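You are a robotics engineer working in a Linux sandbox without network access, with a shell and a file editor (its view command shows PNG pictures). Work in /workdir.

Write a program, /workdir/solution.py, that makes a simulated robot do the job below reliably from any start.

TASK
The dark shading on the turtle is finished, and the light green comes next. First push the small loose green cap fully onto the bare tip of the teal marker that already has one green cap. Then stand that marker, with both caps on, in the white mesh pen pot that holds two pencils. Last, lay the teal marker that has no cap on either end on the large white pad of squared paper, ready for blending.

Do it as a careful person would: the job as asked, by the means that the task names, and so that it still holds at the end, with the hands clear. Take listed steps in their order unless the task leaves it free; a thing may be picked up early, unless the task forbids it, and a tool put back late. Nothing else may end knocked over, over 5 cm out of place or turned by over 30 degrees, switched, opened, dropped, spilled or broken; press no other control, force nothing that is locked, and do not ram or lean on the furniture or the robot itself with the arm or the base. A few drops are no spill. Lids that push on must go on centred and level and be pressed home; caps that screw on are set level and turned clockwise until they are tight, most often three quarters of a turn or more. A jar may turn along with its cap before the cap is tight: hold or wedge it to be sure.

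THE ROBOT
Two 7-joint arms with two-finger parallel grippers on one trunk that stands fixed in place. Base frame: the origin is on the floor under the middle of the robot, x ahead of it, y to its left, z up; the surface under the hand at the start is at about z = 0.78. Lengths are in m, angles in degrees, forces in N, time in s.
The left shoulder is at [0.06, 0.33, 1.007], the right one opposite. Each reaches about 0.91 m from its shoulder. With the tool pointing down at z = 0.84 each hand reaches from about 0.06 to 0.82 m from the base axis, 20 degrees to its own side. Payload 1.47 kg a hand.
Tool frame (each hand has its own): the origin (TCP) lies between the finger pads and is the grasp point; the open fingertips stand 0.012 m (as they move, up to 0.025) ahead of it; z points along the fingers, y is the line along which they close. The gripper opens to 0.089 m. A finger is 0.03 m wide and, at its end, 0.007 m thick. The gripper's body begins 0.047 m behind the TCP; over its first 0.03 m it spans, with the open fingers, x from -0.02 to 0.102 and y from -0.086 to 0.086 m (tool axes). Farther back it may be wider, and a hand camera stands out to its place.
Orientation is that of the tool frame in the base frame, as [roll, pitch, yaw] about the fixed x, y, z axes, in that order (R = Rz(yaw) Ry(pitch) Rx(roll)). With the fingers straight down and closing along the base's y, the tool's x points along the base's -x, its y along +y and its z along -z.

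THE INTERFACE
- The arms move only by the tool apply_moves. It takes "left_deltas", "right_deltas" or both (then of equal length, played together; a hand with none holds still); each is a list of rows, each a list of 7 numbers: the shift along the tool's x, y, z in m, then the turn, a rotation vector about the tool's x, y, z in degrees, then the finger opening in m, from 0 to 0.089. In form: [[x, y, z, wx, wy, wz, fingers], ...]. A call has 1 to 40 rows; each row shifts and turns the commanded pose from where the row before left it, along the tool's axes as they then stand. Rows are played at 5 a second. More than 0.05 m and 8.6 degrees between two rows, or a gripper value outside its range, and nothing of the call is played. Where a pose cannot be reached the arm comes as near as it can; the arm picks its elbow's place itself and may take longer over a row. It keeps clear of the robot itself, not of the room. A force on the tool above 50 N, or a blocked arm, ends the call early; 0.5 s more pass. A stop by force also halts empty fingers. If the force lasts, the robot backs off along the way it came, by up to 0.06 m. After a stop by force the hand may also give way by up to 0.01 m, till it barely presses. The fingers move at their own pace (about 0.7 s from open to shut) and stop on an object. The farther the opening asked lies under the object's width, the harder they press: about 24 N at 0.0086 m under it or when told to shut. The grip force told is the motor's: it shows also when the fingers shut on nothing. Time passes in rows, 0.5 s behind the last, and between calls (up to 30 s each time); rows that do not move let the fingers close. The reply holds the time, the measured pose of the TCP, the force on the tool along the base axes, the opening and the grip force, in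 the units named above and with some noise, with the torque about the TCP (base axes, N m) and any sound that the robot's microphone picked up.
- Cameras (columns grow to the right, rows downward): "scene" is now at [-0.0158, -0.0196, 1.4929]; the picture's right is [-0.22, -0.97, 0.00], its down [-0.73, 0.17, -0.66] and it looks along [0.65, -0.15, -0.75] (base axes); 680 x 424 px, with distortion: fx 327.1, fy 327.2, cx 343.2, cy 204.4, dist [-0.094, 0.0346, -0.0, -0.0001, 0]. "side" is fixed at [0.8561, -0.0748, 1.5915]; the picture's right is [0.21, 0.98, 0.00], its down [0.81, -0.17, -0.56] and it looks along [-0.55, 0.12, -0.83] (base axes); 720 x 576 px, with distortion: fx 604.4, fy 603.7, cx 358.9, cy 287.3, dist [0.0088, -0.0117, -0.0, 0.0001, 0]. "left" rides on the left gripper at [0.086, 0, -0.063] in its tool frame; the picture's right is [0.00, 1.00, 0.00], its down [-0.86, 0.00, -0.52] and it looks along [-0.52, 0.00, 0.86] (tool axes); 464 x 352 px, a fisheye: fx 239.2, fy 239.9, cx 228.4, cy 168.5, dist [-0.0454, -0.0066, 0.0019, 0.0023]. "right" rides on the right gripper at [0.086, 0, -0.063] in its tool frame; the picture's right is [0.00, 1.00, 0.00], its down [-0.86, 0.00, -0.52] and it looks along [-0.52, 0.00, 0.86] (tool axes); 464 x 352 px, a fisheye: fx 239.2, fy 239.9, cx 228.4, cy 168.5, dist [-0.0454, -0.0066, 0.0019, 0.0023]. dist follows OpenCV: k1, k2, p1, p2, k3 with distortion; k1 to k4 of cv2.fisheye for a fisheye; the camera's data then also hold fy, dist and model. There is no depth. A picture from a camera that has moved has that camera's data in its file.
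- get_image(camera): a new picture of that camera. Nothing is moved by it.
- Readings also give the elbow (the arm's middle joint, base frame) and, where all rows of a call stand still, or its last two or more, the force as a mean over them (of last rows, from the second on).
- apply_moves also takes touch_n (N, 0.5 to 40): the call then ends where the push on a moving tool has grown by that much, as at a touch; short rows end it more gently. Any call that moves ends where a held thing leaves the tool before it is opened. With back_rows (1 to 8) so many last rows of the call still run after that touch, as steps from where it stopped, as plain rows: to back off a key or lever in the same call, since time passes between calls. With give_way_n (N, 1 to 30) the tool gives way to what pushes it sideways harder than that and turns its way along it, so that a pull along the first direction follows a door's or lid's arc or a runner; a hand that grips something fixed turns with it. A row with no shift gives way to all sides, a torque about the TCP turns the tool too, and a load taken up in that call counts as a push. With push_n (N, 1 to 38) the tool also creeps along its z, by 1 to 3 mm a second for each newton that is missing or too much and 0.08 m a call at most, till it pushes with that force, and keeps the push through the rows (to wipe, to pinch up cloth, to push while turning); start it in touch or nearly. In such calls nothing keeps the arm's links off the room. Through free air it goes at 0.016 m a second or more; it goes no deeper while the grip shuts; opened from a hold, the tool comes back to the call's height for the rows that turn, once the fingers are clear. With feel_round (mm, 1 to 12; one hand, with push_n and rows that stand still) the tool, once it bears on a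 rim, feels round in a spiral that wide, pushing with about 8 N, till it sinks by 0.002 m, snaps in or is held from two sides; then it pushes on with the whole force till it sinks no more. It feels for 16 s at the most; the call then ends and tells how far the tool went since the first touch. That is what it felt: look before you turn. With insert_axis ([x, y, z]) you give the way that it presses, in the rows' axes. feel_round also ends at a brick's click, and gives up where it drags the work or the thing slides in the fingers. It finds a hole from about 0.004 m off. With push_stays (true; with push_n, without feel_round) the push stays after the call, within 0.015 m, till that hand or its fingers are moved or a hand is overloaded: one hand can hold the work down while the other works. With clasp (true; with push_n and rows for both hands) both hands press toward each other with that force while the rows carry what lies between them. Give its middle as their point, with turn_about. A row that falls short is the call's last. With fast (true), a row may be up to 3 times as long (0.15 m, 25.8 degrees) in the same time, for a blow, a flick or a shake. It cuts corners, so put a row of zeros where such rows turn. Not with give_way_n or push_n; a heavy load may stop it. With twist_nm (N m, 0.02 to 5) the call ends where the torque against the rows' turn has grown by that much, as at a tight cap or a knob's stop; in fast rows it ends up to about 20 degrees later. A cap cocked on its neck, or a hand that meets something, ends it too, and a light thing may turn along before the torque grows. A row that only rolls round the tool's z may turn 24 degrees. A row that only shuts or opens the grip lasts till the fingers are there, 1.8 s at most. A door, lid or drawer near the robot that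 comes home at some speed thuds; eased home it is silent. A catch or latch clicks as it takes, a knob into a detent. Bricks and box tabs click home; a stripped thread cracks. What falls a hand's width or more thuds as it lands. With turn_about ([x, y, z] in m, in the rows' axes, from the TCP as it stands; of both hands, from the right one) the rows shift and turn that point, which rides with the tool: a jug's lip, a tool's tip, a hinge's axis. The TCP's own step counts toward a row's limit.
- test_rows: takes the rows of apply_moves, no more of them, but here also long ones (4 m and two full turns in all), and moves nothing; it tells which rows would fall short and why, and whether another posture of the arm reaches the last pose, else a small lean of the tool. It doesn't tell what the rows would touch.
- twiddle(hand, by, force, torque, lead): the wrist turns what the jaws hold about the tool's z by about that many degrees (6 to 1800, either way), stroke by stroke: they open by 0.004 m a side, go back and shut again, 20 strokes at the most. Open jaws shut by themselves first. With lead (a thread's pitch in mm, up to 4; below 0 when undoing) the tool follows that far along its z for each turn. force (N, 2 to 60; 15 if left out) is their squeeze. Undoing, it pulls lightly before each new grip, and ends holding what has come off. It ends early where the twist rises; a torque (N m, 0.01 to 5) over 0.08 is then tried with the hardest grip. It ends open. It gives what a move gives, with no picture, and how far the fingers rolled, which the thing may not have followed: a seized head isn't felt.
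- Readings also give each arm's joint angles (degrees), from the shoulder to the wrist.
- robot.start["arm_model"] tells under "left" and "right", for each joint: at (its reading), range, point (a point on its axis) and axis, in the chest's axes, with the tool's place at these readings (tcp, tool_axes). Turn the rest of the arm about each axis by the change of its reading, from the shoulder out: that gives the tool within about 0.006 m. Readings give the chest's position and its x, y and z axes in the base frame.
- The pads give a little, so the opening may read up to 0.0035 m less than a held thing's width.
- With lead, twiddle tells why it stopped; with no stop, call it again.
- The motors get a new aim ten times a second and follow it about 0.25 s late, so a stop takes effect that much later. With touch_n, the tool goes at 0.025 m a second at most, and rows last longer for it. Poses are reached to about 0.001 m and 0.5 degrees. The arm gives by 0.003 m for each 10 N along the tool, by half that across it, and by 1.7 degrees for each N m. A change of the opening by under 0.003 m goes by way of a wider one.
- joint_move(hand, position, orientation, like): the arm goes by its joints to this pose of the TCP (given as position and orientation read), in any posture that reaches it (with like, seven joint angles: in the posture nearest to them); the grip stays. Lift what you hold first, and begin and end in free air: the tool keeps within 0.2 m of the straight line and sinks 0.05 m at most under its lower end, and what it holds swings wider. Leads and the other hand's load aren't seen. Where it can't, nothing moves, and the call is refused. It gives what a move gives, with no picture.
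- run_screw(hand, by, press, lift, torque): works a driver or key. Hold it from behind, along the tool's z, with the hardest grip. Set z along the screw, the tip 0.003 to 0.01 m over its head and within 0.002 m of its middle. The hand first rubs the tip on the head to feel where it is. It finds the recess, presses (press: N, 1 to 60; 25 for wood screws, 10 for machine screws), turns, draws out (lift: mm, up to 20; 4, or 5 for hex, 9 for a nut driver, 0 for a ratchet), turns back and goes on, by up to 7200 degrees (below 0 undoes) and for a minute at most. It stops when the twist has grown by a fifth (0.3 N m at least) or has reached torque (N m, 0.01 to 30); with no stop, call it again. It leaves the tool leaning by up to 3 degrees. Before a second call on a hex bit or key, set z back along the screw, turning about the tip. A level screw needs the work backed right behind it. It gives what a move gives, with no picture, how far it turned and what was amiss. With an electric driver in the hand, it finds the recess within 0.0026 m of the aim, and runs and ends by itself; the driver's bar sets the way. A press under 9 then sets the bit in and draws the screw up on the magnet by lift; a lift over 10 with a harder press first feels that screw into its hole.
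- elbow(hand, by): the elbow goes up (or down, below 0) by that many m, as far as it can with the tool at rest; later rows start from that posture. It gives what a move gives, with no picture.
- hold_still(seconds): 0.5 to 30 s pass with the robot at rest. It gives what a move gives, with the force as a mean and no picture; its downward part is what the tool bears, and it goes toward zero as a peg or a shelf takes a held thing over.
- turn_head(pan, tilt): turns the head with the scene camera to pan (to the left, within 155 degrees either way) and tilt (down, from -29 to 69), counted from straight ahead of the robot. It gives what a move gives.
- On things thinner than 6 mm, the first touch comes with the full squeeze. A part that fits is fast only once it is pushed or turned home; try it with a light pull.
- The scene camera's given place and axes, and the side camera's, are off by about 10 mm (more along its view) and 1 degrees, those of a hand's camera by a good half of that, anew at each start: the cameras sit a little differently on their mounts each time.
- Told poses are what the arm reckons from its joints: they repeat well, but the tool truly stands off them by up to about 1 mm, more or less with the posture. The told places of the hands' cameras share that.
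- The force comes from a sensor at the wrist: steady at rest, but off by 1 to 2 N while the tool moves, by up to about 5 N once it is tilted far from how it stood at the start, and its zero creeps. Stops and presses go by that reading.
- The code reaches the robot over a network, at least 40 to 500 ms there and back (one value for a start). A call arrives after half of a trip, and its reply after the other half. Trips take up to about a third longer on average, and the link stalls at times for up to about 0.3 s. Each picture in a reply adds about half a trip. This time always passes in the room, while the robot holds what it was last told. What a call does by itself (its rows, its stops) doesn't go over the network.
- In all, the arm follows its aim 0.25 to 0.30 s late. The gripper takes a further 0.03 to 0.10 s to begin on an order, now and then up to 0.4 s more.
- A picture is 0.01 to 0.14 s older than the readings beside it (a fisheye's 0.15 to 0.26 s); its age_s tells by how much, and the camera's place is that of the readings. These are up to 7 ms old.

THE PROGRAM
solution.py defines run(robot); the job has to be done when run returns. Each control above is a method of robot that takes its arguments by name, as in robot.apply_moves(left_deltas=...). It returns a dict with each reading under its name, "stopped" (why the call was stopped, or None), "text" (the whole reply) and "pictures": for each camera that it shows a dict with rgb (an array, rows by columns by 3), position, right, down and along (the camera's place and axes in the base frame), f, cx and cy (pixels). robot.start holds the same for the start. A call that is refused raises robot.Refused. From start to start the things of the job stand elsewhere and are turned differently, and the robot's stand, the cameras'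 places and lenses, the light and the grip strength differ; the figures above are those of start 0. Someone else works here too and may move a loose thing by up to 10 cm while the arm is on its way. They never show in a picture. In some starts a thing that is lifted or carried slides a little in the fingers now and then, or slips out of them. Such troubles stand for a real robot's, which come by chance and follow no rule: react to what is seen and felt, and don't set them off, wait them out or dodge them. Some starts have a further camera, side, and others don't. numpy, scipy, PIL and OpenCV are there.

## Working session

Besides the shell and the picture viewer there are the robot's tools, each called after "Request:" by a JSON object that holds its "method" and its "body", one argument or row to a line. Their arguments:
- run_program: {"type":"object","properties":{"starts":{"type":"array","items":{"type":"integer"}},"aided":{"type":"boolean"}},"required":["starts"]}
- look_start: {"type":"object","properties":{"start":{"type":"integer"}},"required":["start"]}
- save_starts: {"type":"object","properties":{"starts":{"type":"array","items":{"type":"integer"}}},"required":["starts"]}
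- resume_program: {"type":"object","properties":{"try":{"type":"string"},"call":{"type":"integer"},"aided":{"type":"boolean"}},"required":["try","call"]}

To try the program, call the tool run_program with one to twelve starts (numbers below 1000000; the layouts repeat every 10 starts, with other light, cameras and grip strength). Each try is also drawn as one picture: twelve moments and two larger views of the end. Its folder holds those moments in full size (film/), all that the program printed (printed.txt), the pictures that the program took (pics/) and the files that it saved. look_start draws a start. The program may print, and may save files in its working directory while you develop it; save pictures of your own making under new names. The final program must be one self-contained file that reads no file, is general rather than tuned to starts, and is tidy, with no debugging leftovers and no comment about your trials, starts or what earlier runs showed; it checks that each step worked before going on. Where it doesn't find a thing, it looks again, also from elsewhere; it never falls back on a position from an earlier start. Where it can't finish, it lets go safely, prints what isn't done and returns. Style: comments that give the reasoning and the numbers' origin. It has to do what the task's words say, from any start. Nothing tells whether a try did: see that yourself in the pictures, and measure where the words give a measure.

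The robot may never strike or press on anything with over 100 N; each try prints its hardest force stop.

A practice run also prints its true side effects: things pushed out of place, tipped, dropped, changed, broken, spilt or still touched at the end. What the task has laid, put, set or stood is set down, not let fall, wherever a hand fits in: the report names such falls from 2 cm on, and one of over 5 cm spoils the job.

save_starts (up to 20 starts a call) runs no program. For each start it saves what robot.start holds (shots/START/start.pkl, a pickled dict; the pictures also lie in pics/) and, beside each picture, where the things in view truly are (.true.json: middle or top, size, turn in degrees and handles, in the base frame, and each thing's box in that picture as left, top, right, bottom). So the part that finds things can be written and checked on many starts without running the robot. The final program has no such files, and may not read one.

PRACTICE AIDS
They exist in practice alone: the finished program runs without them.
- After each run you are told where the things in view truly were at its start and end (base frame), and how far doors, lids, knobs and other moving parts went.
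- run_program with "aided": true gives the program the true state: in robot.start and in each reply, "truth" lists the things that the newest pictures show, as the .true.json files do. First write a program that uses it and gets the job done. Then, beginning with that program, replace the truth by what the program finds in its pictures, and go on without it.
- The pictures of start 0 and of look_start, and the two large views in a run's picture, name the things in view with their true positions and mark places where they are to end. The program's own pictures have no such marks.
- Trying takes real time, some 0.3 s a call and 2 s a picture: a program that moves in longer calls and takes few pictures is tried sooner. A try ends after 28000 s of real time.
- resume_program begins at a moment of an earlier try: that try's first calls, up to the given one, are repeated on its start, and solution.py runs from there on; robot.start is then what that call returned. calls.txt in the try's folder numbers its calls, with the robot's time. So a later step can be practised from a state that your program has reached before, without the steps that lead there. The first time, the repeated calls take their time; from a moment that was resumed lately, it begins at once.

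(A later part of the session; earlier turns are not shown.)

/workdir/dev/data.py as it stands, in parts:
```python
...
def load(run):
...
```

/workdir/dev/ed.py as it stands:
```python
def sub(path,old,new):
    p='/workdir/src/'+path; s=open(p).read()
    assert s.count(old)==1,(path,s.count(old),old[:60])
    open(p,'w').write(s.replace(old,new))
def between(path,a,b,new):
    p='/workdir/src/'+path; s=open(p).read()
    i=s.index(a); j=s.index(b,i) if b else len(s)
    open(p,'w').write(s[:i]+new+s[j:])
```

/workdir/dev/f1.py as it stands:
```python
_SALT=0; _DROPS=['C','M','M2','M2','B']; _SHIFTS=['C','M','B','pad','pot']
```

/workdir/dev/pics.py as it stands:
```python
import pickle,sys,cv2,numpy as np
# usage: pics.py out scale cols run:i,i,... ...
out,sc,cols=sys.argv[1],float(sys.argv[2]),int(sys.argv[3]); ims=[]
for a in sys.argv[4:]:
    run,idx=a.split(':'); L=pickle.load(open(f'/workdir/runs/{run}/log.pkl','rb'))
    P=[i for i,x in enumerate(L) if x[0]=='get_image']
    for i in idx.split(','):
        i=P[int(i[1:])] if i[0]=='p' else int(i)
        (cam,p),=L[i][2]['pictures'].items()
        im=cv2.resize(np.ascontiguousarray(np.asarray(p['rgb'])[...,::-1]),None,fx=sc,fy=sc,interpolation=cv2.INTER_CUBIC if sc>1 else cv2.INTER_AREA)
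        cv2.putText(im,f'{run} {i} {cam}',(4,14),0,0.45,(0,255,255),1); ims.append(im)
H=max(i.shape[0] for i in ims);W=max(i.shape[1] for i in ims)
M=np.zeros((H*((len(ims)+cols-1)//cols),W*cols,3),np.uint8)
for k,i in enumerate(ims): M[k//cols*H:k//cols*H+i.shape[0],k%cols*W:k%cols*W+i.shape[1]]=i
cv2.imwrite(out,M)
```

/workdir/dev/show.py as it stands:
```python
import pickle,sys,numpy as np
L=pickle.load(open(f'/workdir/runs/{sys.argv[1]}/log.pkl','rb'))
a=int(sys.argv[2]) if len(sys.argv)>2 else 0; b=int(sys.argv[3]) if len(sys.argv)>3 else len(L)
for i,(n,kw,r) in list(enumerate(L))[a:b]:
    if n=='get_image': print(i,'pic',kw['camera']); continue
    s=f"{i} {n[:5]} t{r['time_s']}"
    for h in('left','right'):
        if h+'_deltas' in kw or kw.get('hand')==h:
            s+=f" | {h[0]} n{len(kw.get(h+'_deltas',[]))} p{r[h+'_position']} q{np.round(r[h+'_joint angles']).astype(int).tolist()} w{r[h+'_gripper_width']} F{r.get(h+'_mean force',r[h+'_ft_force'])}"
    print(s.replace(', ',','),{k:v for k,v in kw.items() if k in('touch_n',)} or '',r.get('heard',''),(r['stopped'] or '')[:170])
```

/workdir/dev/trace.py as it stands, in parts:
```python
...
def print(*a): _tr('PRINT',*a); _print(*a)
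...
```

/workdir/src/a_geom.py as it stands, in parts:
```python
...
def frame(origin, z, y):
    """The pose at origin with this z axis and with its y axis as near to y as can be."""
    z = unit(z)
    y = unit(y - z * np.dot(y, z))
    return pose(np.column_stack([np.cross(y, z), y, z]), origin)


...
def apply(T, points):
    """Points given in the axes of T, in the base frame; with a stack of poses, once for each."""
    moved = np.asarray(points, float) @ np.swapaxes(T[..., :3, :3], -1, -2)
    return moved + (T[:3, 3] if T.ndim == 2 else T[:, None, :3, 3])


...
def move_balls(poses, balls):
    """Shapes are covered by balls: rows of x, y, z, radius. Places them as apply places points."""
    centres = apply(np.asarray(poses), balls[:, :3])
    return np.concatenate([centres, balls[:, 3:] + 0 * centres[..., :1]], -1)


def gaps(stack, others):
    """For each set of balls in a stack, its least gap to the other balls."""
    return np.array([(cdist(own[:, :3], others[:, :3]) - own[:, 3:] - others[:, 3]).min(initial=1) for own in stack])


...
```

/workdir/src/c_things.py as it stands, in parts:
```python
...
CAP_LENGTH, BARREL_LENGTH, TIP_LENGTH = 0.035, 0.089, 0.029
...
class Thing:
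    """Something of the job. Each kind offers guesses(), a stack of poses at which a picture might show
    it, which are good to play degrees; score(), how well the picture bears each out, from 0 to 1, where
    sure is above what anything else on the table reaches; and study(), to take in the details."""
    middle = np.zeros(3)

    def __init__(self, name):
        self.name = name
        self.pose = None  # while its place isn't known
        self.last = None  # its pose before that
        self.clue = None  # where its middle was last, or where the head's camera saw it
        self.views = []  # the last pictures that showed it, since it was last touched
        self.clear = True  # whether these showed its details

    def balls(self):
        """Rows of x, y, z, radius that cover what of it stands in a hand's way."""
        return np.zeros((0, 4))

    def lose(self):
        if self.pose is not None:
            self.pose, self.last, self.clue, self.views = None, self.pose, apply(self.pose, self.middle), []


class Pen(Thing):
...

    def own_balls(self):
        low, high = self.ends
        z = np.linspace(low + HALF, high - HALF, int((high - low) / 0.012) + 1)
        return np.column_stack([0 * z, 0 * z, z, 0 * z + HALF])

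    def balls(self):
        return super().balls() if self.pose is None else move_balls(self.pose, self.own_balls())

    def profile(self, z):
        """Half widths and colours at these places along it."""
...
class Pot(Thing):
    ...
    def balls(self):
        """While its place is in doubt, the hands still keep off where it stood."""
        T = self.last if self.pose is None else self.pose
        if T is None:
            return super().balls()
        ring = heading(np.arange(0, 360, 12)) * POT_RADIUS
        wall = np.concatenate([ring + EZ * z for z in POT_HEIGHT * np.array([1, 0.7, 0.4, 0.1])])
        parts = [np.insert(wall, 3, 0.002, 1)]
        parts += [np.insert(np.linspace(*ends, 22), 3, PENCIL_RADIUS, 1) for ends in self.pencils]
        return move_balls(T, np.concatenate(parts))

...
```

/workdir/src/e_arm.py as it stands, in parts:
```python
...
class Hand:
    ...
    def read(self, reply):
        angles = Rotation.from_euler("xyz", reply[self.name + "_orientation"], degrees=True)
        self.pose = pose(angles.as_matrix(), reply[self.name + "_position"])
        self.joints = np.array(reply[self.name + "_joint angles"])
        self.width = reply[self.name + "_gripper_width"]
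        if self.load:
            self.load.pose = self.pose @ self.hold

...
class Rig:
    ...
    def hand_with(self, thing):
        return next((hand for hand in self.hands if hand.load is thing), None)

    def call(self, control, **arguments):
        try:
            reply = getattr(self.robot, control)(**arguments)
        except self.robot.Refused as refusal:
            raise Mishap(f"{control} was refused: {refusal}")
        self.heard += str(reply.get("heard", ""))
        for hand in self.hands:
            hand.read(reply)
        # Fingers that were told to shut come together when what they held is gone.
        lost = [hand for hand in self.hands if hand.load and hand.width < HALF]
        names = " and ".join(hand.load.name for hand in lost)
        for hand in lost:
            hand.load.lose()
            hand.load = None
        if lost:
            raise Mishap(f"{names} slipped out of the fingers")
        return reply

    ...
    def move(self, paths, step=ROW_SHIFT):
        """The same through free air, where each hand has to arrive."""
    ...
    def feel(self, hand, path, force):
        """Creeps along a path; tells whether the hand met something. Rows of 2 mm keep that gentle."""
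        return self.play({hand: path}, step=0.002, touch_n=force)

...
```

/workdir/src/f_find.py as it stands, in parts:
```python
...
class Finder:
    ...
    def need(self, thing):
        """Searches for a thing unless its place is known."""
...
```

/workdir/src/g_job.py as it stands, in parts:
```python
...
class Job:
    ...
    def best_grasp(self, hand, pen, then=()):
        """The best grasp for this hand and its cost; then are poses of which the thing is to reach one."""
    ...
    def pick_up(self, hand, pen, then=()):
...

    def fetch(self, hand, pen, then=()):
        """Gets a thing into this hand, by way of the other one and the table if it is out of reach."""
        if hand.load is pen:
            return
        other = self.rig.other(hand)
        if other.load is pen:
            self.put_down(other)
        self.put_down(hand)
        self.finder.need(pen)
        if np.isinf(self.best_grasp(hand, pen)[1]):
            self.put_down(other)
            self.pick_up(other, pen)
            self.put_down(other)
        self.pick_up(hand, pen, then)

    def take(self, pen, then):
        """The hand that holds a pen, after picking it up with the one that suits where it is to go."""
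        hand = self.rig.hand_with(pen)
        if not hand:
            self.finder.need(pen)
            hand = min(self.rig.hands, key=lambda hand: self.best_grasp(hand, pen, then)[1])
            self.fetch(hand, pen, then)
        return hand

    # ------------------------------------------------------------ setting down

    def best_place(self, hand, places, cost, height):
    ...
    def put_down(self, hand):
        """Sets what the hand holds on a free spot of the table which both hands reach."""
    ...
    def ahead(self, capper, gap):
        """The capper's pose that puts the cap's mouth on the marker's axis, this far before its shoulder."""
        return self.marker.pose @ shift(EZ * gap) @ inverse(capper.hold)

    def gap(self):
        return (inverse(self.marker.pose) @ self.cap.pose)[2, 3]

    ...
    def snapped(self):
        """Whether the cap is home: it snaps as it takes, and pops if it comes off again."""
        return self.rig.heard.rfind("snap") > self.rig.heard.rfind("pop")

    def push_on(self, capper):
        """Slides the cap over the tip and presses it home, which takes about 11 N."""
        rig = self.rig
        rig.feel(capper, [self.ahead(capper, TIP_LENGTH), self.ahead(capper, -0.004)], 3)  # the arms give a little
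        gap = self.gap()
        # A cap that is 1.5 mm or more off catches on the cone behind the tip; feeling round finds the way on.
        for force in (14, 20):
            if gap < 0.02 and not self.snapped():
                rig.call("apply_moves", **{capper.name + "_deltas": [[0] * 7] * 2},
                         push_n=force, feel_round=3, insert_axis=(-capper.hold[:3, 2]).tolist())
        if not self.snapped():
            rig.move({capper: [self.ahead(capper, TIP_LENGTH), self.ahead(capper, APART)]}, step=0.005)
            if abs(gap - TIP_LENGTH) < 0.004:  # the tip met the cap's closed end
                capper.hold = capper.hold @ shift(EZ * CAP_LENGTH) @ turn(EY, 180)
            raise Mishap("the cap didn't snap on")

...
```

```bash
cd /workdir && python3 dev/show.py 016_start28 47 68 | cut -c1-420; grep -h "gap \[" runs/01[4-6]_*/trace.txt | cut -c1-120
```

```text
47 pic right
48 apply t109.0 | r n5 p[0.4041,0.1408,0.9841] q[72,7,-11,116,-44,40,147] w0.0132 F[0.16,-0.88,-0.42]   
49 pic left
50 pic right
51 apply t110.8 | r n3 p[0.4021,0.1413,0.9818] q[72,7,-11,116,-44,40,148] w0.0132 F[0.09,-1.08,-0.25]   
52 pic left
53 pic right
54 apply t112.5 | r n3 p[0.403,0.1416,0.9829] q[72,8,-11,115,-44,42,148] w0.0132 F[-0.18,-1.23,-0.02]   
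55 apply t116.2 | r n23 p[0.4029,0.1585,0.9673] q[73,12,-11,113,-46,41,150] w0.0132 F[0.5,-0.3,1.0] {'touch_n': 3}  stopped in row 15 (right hand): the force on the tool changed by as much as was asked; the commanded pose now lies on the row's line, as far along as the tool got
56 apply t134.4 | r n2 p[0.4048,0.1702,0.9591] q[72,16,-9,107,-40,45,149] w0.0132 F[-0.11,-5.75,6.11]   
57 apply t151.3 | r n2 p[0.4044,0.1701,0.9588] q[71,16,-8,106,-39,46,149] w0.0132 F[0.21,-5.76,6.57]   
58 apply t154.9 | r n15 p[0.3987,0.1265,0.9939] q[70,4,-9,118,-45,42,148] w0.0132 F[-0.13,-1.14,-0.09]   
59 apply t156.9 | l n3 p[0.4347,0.2208,0.9156] q[-6,29,-3,104,41,108,-122] w0.0132 F[-0.55,-0.24,-0.41] | r n3 p[0.4047,0.1252,1.0039] q[70,4,-9,116,-42,44,143] w0.0132 F[0.19,-0.96,-0.01]   
60 pic left
61 pic right
62 apply t159.1 | r n5 p[0.4064,0.143,0.9876] q[70,8,-9,113,-42,43,143] w0.0132 F[0.11,-0.81,0.08]   
63 pic left
64 pic right
65 apply t160.8 | r n3 p[0.406,0.1419,0.9866] q[69,7,-9,114,-40,41,142] w0.0132 F[0.0,-0.87,-0.12]   
66 apply t164.3 | r n22 p[0.4062,0.1593,0.9701] q[69,11,-8,112,-42,39,145] w0.0132 F[0.8,0.3,0.5] {'touch_n': 3}  stopped in row 14 (right hand): the force on the tool changed by as much as was asked; the commanded pose now lies on the row's line, as far along as the tool got
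67 apply t167.3 | r n2 p[0.4071,0.1708,0.9609] q[69,14,-8,110,-42,39,145] w0.0132 F[0.45,-3.22,4.18]  snap stopped in row 2 (right hand): it sank and bears again, or is held from two sides; the commanded pose is now the measured one
53 t107 feel right 3 True left 3.6 gap [0.3,-0.0,1.0] [-0.7, -1.4, -0.6]
60 t124 feel right 3 True left 9.3 gap [-0.6,0.1,5.4] [-2.6, -0.7, 1.4]
51 t104 feel right 3 True left 4.5 gap [0.2,-0.2,1.5] [-0.8, -1.1, 1.5]
65 t152 feel right 3 True left 4.2 gap [0.4,0.6,0.8] [-0.9, -0.6, -0.1]
50 t103 feel right 3 True left 3.2 gap [-0.4,0.1,0.7] [0.1, -0.7, 0.5]
67 t142 feel right 3 True left 4.7 gap [0.2,0.9,1.8] [0.2, -0.6, 0.5]
54 t101 feel right 3 True left 4.3 gap [-0.2,0.6,1.7] [0.2, -0.8, 0.3]
66 t151 feel left 2.5 True left 9.4 gap [-418.4,95.4,12.3] [0.1, -0.2, 0.6]
109 t264 feel right 3 True left 3.1 gap [1.5,0.4,0.3] [-0.4, -2.0, -0.5]
50 t109 feel right 3 True left 3.8 gap [0.0,0.3,1.8] [0.5, 1.1, 0.1]
83 t172 feel right 3 True left 3.4 gap [0.8,-0.5,0.2] [-0.7, 0.3, 0.9]
116 t294 feel right 3 True left 4.2 gap [-0.5,0.2,1.8] [1.2, -1.2, -0.3]
72 t166 feel right 3 True left 3.5 gap [-0.5,-0.2,0.9] [-0.3, -0.6, 0.2]
55 t116 feel right 3 True left 16.3 gap [-1.8,-0.6,12.6] [0.5, -0.3, 1.0]
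66 t164 feel right 3 True left 15.0 gap [-1.5,-0.4,11.8] [0.8, 0.3, 0.5]
69 t155 feel right 3 True left 2.8 gap [-0.1,0.3,0.4] [0.9, -1.4, -1.7]
```

```bash
cd /workdir && python3 - <<'E'
import pickle,glob
L=pickle.load(open('runs/016_start28/log.pkl','rb'))
for i in (56,57,67):
    print(i,L[i][1]); print(L[i][2]['text'][:700]); print()
for d in sorted(glob.glob('runs/0*_start*')):
    try: L=pickle.load(open(d+'/log.pkl','rb'))
    except Exception as e: continue
    for i,(n,kw,r) in enumerate(L):
        if 'push_n' in kw or (kw.get('touch_n',0)>5):
            h='right' if 'right_deltas' in kw else 'left'
            import numpy as np
            j=max(k for k in range(i) if 'time_s' in L[k][2])
            print(d[5:],i,{k:v for k,v in kw.items() if k in('push_n','feel_round','touch_n')},'dt',round(r['time_s']-L[j][2]['time_s'],1),'mv',round(1e3*np.linalg.norm(np.subtract(r[h+'_position'],L[j][2][h+'_position'])),1),'F',round(np.linalg.norm(r[h+'_ft_force']),1),r.get('heard',''))
E
```

```text
56 {'right_deltas': [[0, 0, 0, 0, 0, 0, 0], [0, 0, 0, 0, 0, 0, 0]], 'push_n': 14, 'feel_round': 3, 'insert_axis': [-0.7791345033361309, -0.00639897531068918, 0.6268241211250034]}
time_s: 134.4
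left_position: [0.435, 0.2225, 0.9126]
left_orientation: [127.6, -54.8, -73.8]
left_ft_force: [0.5, 5.0, -7.8]
left_mean force: [-0.27, 4.58, -6.78]
left_torque: [0.15, -0.09, -0.08]
left_gripper_width: 0.0132
left_grasp_force: 28.1
left_joint angles: [-5.4, 28.9, -3.6, 104.0, 39.7, 107.5, -122.5]
left_elbow: [0.2459, 0.351, 1.2379]
right_position: [0.4048, 0.1702, 0.9591]
right_orientation: [-147.5, -14.5, -64.2]
right_ft_force: [-0.8, -6.2, 7.2]
right_mean force: [-0.11, -5.75, 6.11]
right_torque: [0.0, -0.07, 0.02]
right_gripper_width: 0.0132
right_grasp_force: 28.1
right_joint angles: [71.7, 15.9, -9.0, 106.7, -40.0, 45.4, 149.1]
right_elbow: [0.1089, -0.209, 1.275]
right j

57 {'right_deltas': [[0, 0, 0, 0, 0, 0, 0], [0, 0, 0, 0, 0, 0, 0]], 'push_n': 20, 'feel_round': 3, 'insert_axis': [-0.7791345033361309, -0.00639897531068918, 0.6268241211250034]}
time_s: 151.3
left_position: [0.4345, 0.2223, 0.9122]
left_orientation: [127.6, -54.8, -73.9]
left_ft_force: [-1.3, 4.2, -7.8]
left_mean force: [-0.56, 4.66, -7.1]
left_torque: [0.15, -0.12, -0.11]
left_gripper_width: 0.0132
left_grasp_force: 28.0
left_joint angles: [-5.4, 28.9, -3.5, 104.1, 39.6, 107.4, -122.5]
left_elbow: [0.2459, 0.351, 1.2379]
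right_position: [0.4044, 0.1701, 0.9588]
right_orientation: [-148.1, -13.8, -65.0]
right_ft_force: [1.1, -5.2, 7.1]
right_mean force: [0.21, -5.76, 6.57]
right_torque: [0.1, -0.11, 0.03]
right_gripper_width: 0.0132
right_grasp_force: 27.7
right_joint angles: [71.0, 16.0, -8.2, 106.3, -39.0, 46.0, 149.2]
right_elbow: [0.1099, -0.2091, 1.2739]
right 

67 {'right_deltas': [[0, 0, 0, 0, 0, 0, 0], [0, 0, 0, 0, 0, 0, 0]], 'push_n': 14, 'feel_round': 3, 'insert_axis': [-0.7546606065862376, -0.006887555871969437, 0.6560792104913877]}
time_s: 167.3
left_position: [0.4357, 0.2242, 0.9131]
left_orientation: [125.4, -55.8, -70.7]
left_ft_force: [-0.8, -0.3, -1.5]
left_mean force: [-0.64, 1.98, -4.47]
left_torque: [-0.09, -0.07, -0.05]
left_gripper_width: 0.0132
left_grasp_force: 27.8
left_joint angles: [-6.3, 29.4, -3.6, 104.2, 40.8, 108.1, -122.6]
left_elbow: [0.248, 0.354, 1.2361]
right_position: [0.4071, 0.1708, 0.9609]
right_orientation: [-146.4, -13.7, -58.6]
right_ft_force: [0.2, -0.7, 1.2]
right_mean force: [0.45, -3.22, 4.18]
right_torque: [0.19, 0.05, 0.13]
right_gripper_width: 0.0132
right_grasp_force: 27.9
right_joint angles: [69.4, 13.8, -8.2, 110.2, -41.7, 39.2, 145.4]
right_elbow: [0.1089, -0.2199, 1.279]
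right

010_start0 46 {'touch_n': 12} dt 2.6 mv 10.6 F 1.7 snap
011_start2 107 {'touch_n': 12} dt 2.7 mv 8.6 F 0.6 snap
011_start3 45 {'touch_n': 12} dt 2.7 mv 9.1 F 1.1 snap
011_start4 45 {'touch_n': 12} dt 3.2 mv 10.5 F 1.2 snap
011_start5 45 {'touch_n': 12} dt 2.5 mv 8.8 F 1.7 snap
011_start7 47 {'touch_n': 12} dt 2.6 mv 8.8 F 1.3 snap
011_start9 72 {'touch_n': 12} dt 3.0 mv 9.4 F 1.1 snap
012_start10 202 {'touch_n': 12} dt 2.0 mv 7.0 F 1.4 snap
013_start3 66 {'touch_n': 12} dt 3.2 mv 8.5 F 1.3 snap
013_start3 73 {'push_n': 14, 'feel_round': 3} dt 3.8 mv 10.2 F 1.0 snap
013_start3 83 {'push_n': 14, 'feel_round': 3} dt 4.0 mv 19.0 F 1.1 snap
013_start3 93 {'push_n': 14, 'feel_round': 3} dt 4.5 mv 19.3 F 1.4 snap
013_start3 103 {'push_n': 14, 'feel_round': 3} dt 4.4 mv 20.3 F 0.9 snap
013_start3 113 {'push_n': 14, 'feel_round': 3} dt 3.5 mv 9.0 F 1.1 snap
013_start3 123 {'push_n': 14, 'feel_round': 3} dt 4.0 mv 9.5 F 1.7 snap
013_start3 133 {'push_n': 14, 'feel_round': 3} dt 4.5 mv 19.6 F 1.9 snap
013_start3 143 {'push_n': 14, 'feel_round': 3} dt 3.7 mv 9.2 F 1.0 snap
014_start3 54 {'push_n': 14, 'feel_round': 3} dt 3.9 mv 9.9 F 1.7 snap
015_start11 61 {'push_n': 14, 'feel_round': 3} dt 3.5 mv 9.7 F 2.9 snap
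015_start12 52 {'push_n': 14, 'feel_round': 3} dt 3.3 mv 9.0 F 1.4 snap
015_start14 66 {'push_n': 14, 'feel_round': 3} dt 3.6 mv 9.4 F 1.0 snap
015_start15 51 {'push_n': 14, 'feel_round': 3} dt 3.5 mv 8.8 F 0.6 snap
015_start16 68 {'push_n': 14, 'feel_round': 3} dt 3.6 mv 8.5 F 0.7 snap
015_start17 55 {'push_n': 14, 'feel_round': 3} dt 6.0 mv 8.6 F 0.3 snap
015_start18 110 {'push_n': 14, 'feel_round': 3} dt 4.0 mv 9.4 F 1.6 snap
015_start19 51 {'push_n': 14, 'feel_round': 3} dt 3.5 mv 8.3 F 1.4 snap
016_start10 84 {'push_n': 14, 'feel_round': 3} dt 3.6 mv 8.7 F 1.0 snap
016_start14 117 {'push_n': 14, 'feel_round': 3} dt 4.0 mv 9.0 F 1.7 snap
016_start21 73 {'push_n': 14, 'feel_round': 3} dt 3.5 mv 9.0 F 0.9 snap
016_start28 56 {'push_n': 14, 'feel_round': 3} dt 18.2 mv 14.4 F 9.5 
016_start28 57 {'push_n': 20, 'feel_round': 3} dt 16.9 mv 0.5 F 8.9 
016_start28 67 {'push_n': 14, 'feel_round': 3} dt 3.0 mv 14.8 F 1.4 snap
016_start29 70 {'push_n': 14, 'feel_round': 3} dt 4.2 mv 9.8 F 2.6 snap
```

```bash
cd /workdir && python3 dev/pics.py /tmp/a.png 1 3 016_start23:50,53,55 016_start14:50,86,90
```

```text
(no output)
```

View /tmp/a.png

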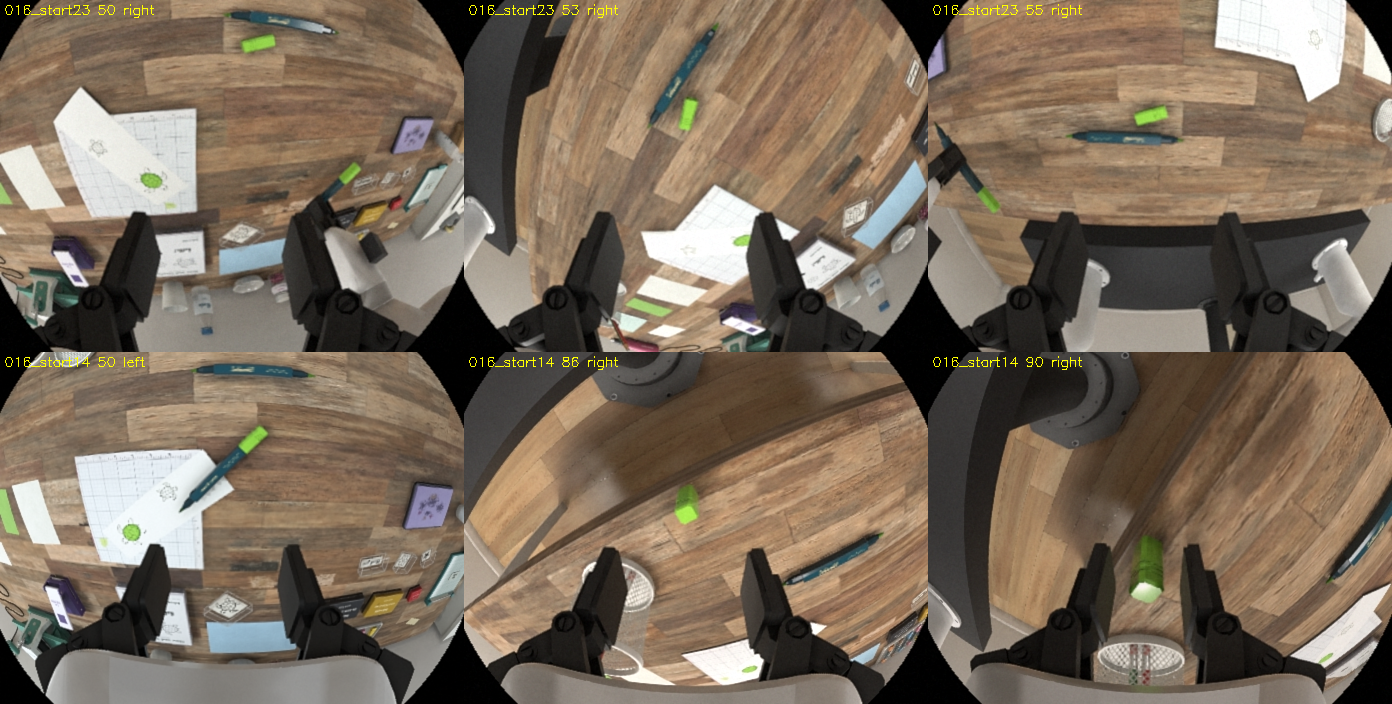

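```bash
cd /workdir/dev && python3 - <<'E'
from ed import *
# things: one rule for what stands in a hand's way
sub('c_things.py','''    def balls(self):
        """Rows of x, y, z, radius that cover what of it stands in a hand's way."""
        return np.zeros((0, 4))
''','''    def own_balls(self):
        """Balls that cover what of it stands in a hand's way, in its own axes."""
        return np.zeros((0, 4))

    def balls(self):
        """The same in the base frame. While its place is in doubt, the hands keep off where it was."""
        T = self.last if self.pose is None else self.pose
        return np.zeros((0, 4)) if T is None else move_balls(T, self.own_balls())
''')
sub('c_things.py','''    def balls(self):
        return super().balls() if self.pose is None else move_balls(self.pose, self.own_balls())

''','')
sub('c_things.py','''    def balls(self):
        """While its place is in doubt, the hands still keep off where it stood."""
        T = self.last if self.pose is None else self.pose
        if T is None:
            return super().balls()
        ring =''','''    def own_balls(self):
        ring =''')
sub('c_things.py','return move_balls(T, np.concatenate(parts))','return np.concatenate(parts)')
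sub('c_things.py','how well the picture bears each out, from 0 to 1, where','how well the picture bears each out, from 0 to about 1, where')
sub('c_things.py','self.last = None  # its pose before that','self.last = None  # its pose before that, unless it fell')
sub('e_arm.py','''            hand.load.lose()
            hand.load = None
''','''            hand.load.lose()
            hand.load.last = hand.load = None
''')
between('g_job.py','    def fetch(self','    def take(self','''    def fetch(self, hand, pen, then=()):
        """Gets a thing into this hand."""
        if hand.load is pen:
            return
        other = self.rig.other(hand)
        if other.load is pen:
            self.put_down(other)
        self.put_down(hand)
        self.finder.need(pen)
        if np.isinf(self.best_grasp(hand, pen)[1]):
            # Either another pen lies too close for the fingers, or the other hand has to bring it within reach.
            near = [each for each in self.lying_pens() if each is not pen and gaps([pen.balls()], each.balls())[0] < 0.04]
            for mover, moved in [(hand, each) for each in near] + [(other, each) for each in [pen] + near]:
                if np.isfinite(self.best_grasp(mover, moved)[1]):
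                    self.put_down(mover)
                    self.pick_up(mover, moved)
                    self.put_down(mover)
                    break
        self.pick_up(hand, pen, then)

    def lying_pens(self):
        """The markers and the cap, as far as they are known to be on the table."""
        return [pen for pen in self.rig.things if isinstance(pen, Pen) and pen.pose is not None
                and not self.rig.hand_with(pen) and apply(pen.pose, pen.middle)[2] < self.rig.table + 0.03]

''')
between('g_job.py','        # A cap that is 1.5 mm or more off','        if not self.snapped():\n            rig.move({capper: [self.ahead(capper, TIP_LENGTH), self','''        # A cap that is 1.5 mm or more off catches on the cone behind the tip; feeling round finds the way on.
        if gap < 0.02 and not self.snapped():
            rig.call("apply_moves", **{capper.name + "_deltas": [[0] * 7] * 2},
                     push_n=14, feel_round=3, insert_axis=(-capper.hold[:3, 2]).tolist())
        # That may end with the cap nearly home, but pressed with no more than 8 N.
        if self.gap() < 0.006 and not self.snapped():
            rig.feel(capper, [self.ahead(capper, -0.018)], 12)
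''')
s=open('/workdir/src/a_geom.py').read()
doc='''"""Caps a marker, stands it in the pen pot and lays the other marker on the pad.

The hand cameras are first calibrated on the grain of the table. Each thing is then found by fitting
a model of its shape and colours to their pictures, and is looked at again just before a hand acts
on it. One hand holds the marker out while the other presses the cap on. Each step is checked; after
a mishap the step starts anew from what the hands hold and the cameras see by then.
"""

'''
open('/workdir/src/a_geom.py','w').write(doc+s)
E
grep -n "hand.load.last = hand.load = None" /workdir/src/e_arm.py; cat build.sh; sed -n 1,195p /workdir/src/b_cam.py
```

```text
128:            hand.load.last = hand.load = None
#!/bin/bash
# usage: build.sh [extra dev files]
cd /workdir; cat src/*.py "$@" > solution.py; python -c "import solution" && wc -l solution.py


# ---------------------------------------------------------------- cameras

TEAL, GREEN, WHITE, RED = range(4)


def ramp(value, none, full):
    return np.clip((value - none) / (full - none), 0, 1)


def log_colour(rgb):
    """log(R / G), log(B / G) and log G: light and shade change only the last. 6 tames the grain of black."""
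    r, g, b = np.moveaxis(np.log(rgb + 6), -1, 0)
    return np.stack([r - g, b - g, g], -1)


def wood_tint(views, table):
    """The middling colour of the work area, which is the wood's as this camera renders it."""
    points = Chart((0.3, -0.45), (0.7, 0.45), table, 0.005).points
    return np.median(np.vstack([log_colour(view.sample(points)[view.shows(points)]) for view in views]), 0)


class View:
    """One picture with its camera. mount is what calibration found to add to the told pose, tint is
    the wood's colour in this camera, screens are boxes (pose, corner, opposite corner) that hide things."""

    def __init__(self, picture, mount=np.eye(4), tint=None, screens=()):
        self.rgb, self.tint, self.screens = np.asarray(picture["rgb"], np.float32), tint, screens
        axes = np.column_stack([picture["right"], picture["down"], picture["along"]])
        self.told = pose(Rotation.from_matrix(axes).as_matrix(), picture["position"])
        self.pose = self.told @ mount
        self.focal = np.array([picture["f"], picture.get("fy", picture["f"])])
        self.centre = np.array([picture["cx"], picture["cy"]])
        self.dist = np.concatenate([picture.get("dist", []), np.zeros(5)])
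        self.fisheye = picture.get("model") == "fisheye"

    def colours(self):
        """How surely each pixel is TEAL, GREEN, WHITE and RED, from 0 to 1. With white paper at (0, 0),
        (log R/G, log B/G) measures (0.18, -0.19) for the wood, (-0.1 to -0.8, 0.1) for a barrel,
        (-0.3, -1) for a cap and (1, -0.1) for the red pencil."""
        u, v, light = np.moveaxis(log_colour(cv2.GaussianBlur(self.rgb, (0, 0), 0.6)) - self.tint, -1, 0)
        # The exposure changes from picture to picture, so brightness is counted from the wood in this one.
        light = light - np.median(np.append(light[np.hypot(u, v) < 0.08], 0))
        u, v = u + 0.18, v - 0.19
        teal = ramp(u, -0.02, -0.18) * ramp(v, -0.32, -0.18) * ramp(light, 0.35, 0.05) * ramp(light, -2.2, -1.8)
        green = ramp(v, -0.25, -0.55) * ramp(u, 0.02, -0.12)
        white = ramp(light + v, -0.15, 0.35) * ramp(np.hypot(u, v), 0.24, 0.12)
        return np.float32(np.stack([teal, green, white, ramp(u, 0.3, 0.6) * ramp(v, -0.45, -0.3)], -1))

    def _stretch(self, angle):
        k = self.dist
        return angle * (1 + k[0] * angle ** 2 + k[1] * angle ** 4 + k[2] * angle ** 6 + k[3] * angle ** 8)

    def project(self, points):
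        """Pixels of points; far outside the picture for those the lens doesn't take in."""
        P = (np.asarray(points) - self.pose[:3, 3]) @ self.pose[:3, :3]
        radius = np.linalg.norm(P[..., :2], axis=-1, keepdims=True) + 1e-12
        angle = np.arctan2(radius, P[..., 2:])
        if self.fisheye:
            flat = P[..., :2] / radius * self._stretch(angle)
        else:
            k1, k2, p1, p2, k3 = self.dist[:5]
            x, y = np.moveaxis(P[..., :2] / np.maximum(P[..., 2:], 1e-3), -1, 0)
            r2 = x * x + y * y
            gain = 1 + r2 * (k1 + r2 * (k2 + r2 * k3))
            flat = np.stack([x * gain + 2 * p1 * x * y + p2 * (r2 + 2 * x * x),
                             y * gain + p1 * (r2 + 2 * y * y) + 2 * p2 * x * y], -1)
        # The fisheyes' image circle ends a little over 1 rad from the axis.
        return np.where(angle < 1.02, flat * self.focal + self.centre, -1e3)

    def rays(self, pixels):
        """Directions of a fisheye's pixels in the camera's own axes."""
        flat = (pixels - self.centre) / self.focal
        radius = np.linalg.norm(flat, axis=-1, keepdims=True) + 1e-12
        angles = np.linspace(0, 1.4, 700)
        angle = np.interp(radius, self._stretch(angles), angles)
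        return np.concatenate([flat / radius * np.sin(angle), np.cos(angle)], -1)

    def depth(self):
        """How far each pixel sees before a screen is in the way; 0 along the picture's border."""
        depth = np.pad(np.full(np.array(self.rgb.shape[:2]) - 6, 9, np.float32), 3)
        if self.screens:
            rays = np.float32(self.rays(np.indices(depth.shape[::-1]).T)).reshape(-1, 3).T
        for T, low, high in self.screens:
            camera = np.float32(inverse(T) @ self.pose)
            a, b = (np.float32([low, high])[..., None] - camera[:3, 3:]) / (camera[:3, :3] @ rays + 1e-9)
            enter, leave = np.minimum(a, b).max(0), np.maximum(a, b).min(0)
            depth = np.minimum(depth, np.where((0 < enter) & (enter < leave), enter, 9).reshape(depth.shape))
        return depth

    def shows(self, points):
        """Which points lie in the picture and aren't behind a screen."""
        return self.sample(points, cv2.erode(self.depth, np.ones((3, 3)))) > np.linalg.norm(points - self.pose[:3, 3], axis=-1)

    def sample(self, points, image=None):
        """The picture's colours (or another image's values) where these points appear."""
        return pick(self.rgb if image is None else image, self.project(points))


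def pick(image, pixels):
    """Bilinear values of an image at pixels (... x 2); 0 outside."""
    grid = np.asarray(pixels, np.float32)
    flat = grid.reshape(-1, 2)
    padded = np.resize(flat, (len(flat) // 512 + 1, 512, 2))  # cv2.remap limits each side's length
    values = cv2.remap(image, padded, None, cv2.INTER_LINEAR)
    return values.reshape((-1,) + image.shape[2:])[:len(flat)].reshape(grid.shape[:-1] + image.shape[2:])


class Chart:
    """A level grid of points (rows along x, columns along y) on which pictures are laid flat."""

    def __init__(self, low, high, z, step):
        self.low, self.step, self.z = np.asarray(low, float), step, z
        count = np.round((np.asarray(high) - self.low) / step).astype(int) + 1
        self.points = self.place(np.moveaxis(np.indices(count), 0, -1))

    def place(self, cells):
        xy = self.low + np.asarray(cells) * self.step
        return np.concatenate([xy, np.full(xy.shape[:-1] + (1,), self.z)], -1)


def match_grain(a, b, table, reach):
    """Rays of two views that meet the same bit of wood grain, found by correlating patches of
    both pictures laid flat on the table; reach is the largest shift looked for, in chart cells."""
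    middle = (a.pose[:2, 3] + b.pose[:2, 3]) / 2
    chart = Chart(middle - 0.3, middle + 0.3, table, 0.0012)
    flat, both = [], True
    for view in (a, b):
        pixels = view.project(chart.points)
        grey = np.log(pick(view.rgb, pixels).mean(-1) + 20)
        flat.append(cv2.GaussianBlur(grey, (0, 0), 0.9) - cv2.GaussianBlur(grey, (0, 0), 5))
        # The camera's own fingers begin just under the picture's middle.
        both = both & np.all((pixels > 2) & (pixels < [view.rgb.shape[1] - 3, view.centre[1] + 0.12 * view.focal[1]]), -1)
    half = 16
    rim = half + reach
    both = ndimage.minimum_filter(both, 2 * half + 5)
    here, there = [], []
    for i, j in itertools.product(range(rim, len(both) - rim, 14), repeat=2):
        if not both[i, j]:
            continue
        score = cv2.matchTemplate(flat[1][i - rim:i + rim + 1, j - rim:j + rim + 1],
                                  flat[0][i - half:i + half + 1, j - half:j + half + 1], cv2.TM_CCOEFF_NORMED)
        u, v = np.unravel_index(score.argmax(), score.shape)
        if score[u, v] < 0.65 or min(u, v) == 0 or max(u, v) == 2 * reach:
            continue
        s = score[u - 1:u + 2, v - 1:v + 2]
        twist = (s[2, 2] - s[2, 0] - s[0, 2] + s[0, 0]) / 4
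        bend = np.array([[s[2, 1] - 2 * s[1, 1] + s[0, 1], twist], [twist, s[1, 2] - 2 * s[1, 1] + s[1, 0]]])
        if np.linalg.eigvalsh(bend).max() > -0.03:  # a patch with one straight edge slides along it
            continue
        here.append([i, j])
        there.append([i + u - reach, j + v - reach] - np.linalg.solve(bend, [s[2, 1] - s[0, 1], s[1, 2] - s[1, 0]]) / 2)
    return [unit(apply(inverse(view.pose), chart.place(np.reshape(cells, (-1, 2))))) for view, cells in ((a, here), (b, there))]


def calibrate(groups, table):
    """Finds how each hand camera truly sits, and the table's height, from groups of views of the
    table (one group a camera): only the right values make the grain of all views coincide.
    Gives the mounts, the height and for each camera the number of patches that agree."""
    views = [(k, view) for k, group in enumerate(groups) for view in group]
    # The unknowns and their told errors: each mount (6 mm, 0.6 degrees), each view's arm pose
    # (under 1 mm) and last the table's height.
    spread = np.array([0.006, 0.006, 0.006, 0.01, 0.01, 0.01] * len(groups)
                      + [0.0004, 0.0004, 0.0004, 0.001, 0.001, 0.001] * len(views) + [0.003])
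    x = np.zeros(len(spread))

    def poses(x):
        parts = [nudge(v) for v in x[:-1].reshape(-1, 6)]
        return [view.told @ parts[k] @ parts[len(groups) + i] for i, (k, view) in enumerate(views)]

    def misses(x):
        """Where the two rays of each match meet the table apart, in pixels (of about 1/240 rad)."""
        found, Ts = [], poses(x)
        for pair, rays in matches:
            ends, heights = [], [Ts[i][2, 3] - table - x[-1] for i in pair]
            for i, ray, height in zip(pair, rays, heights):
                d = ray @ Ts[i][:3, :3].T
                ends.append(Ts[i][:2, 3] - d[:, :2] * height / d[:, 2:])
            found.append((ends[0] - ends[1]) / np.mean(heights) * 240)
        return found

    pairs = [(i, j) for i, j in itertools.combinations(range(len(views)), 2) if views[i][0] == views[j][0]]
    for reach, noises in ((28, (10, 3, 1)), (6, (1, 0.5)), (3, (0.5,))):
        matches = [((i, j), match_grain(views[i][1], views[j][1], table + x[-1], reach)) for i, j in pairs]
        for noise in noises:
            x = robust_fit(lambda v: np.concatenate(misses(v)).ravel() / noise, x, spread, 1, 3)
        for (_, view), T in zip(views, poses(x)):
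            view.pose = T
    agreed = np.zeros(len(groups), int)
    for ((i, _), _), miss in zip(matches, misses(x)):
        agreed[views[i][0]] += np.sum(np.linalg.norm(miss, axis=1) < 0.8)
    return [nudge(v) for v in x[:6 * len(groups)].reshape(-1, 6)], table + x[-1], agreed
```

```bash
cd /workdir/dev && python3 - <<'E'
from ed import *
sub('e_arm.py','''            hand.load.lose()
            hand.load.last = hand.load = None
''','''            fallen, hand.load = hand.load, None
            fallen.lose()
            fallen.last = None
''')
E
cd /workdir && dev/build.sh dev/trace.py dev/faults.py dev/f1.py && cp solution.py dev/sol_017.py
```

```text
1816 solution.py
```

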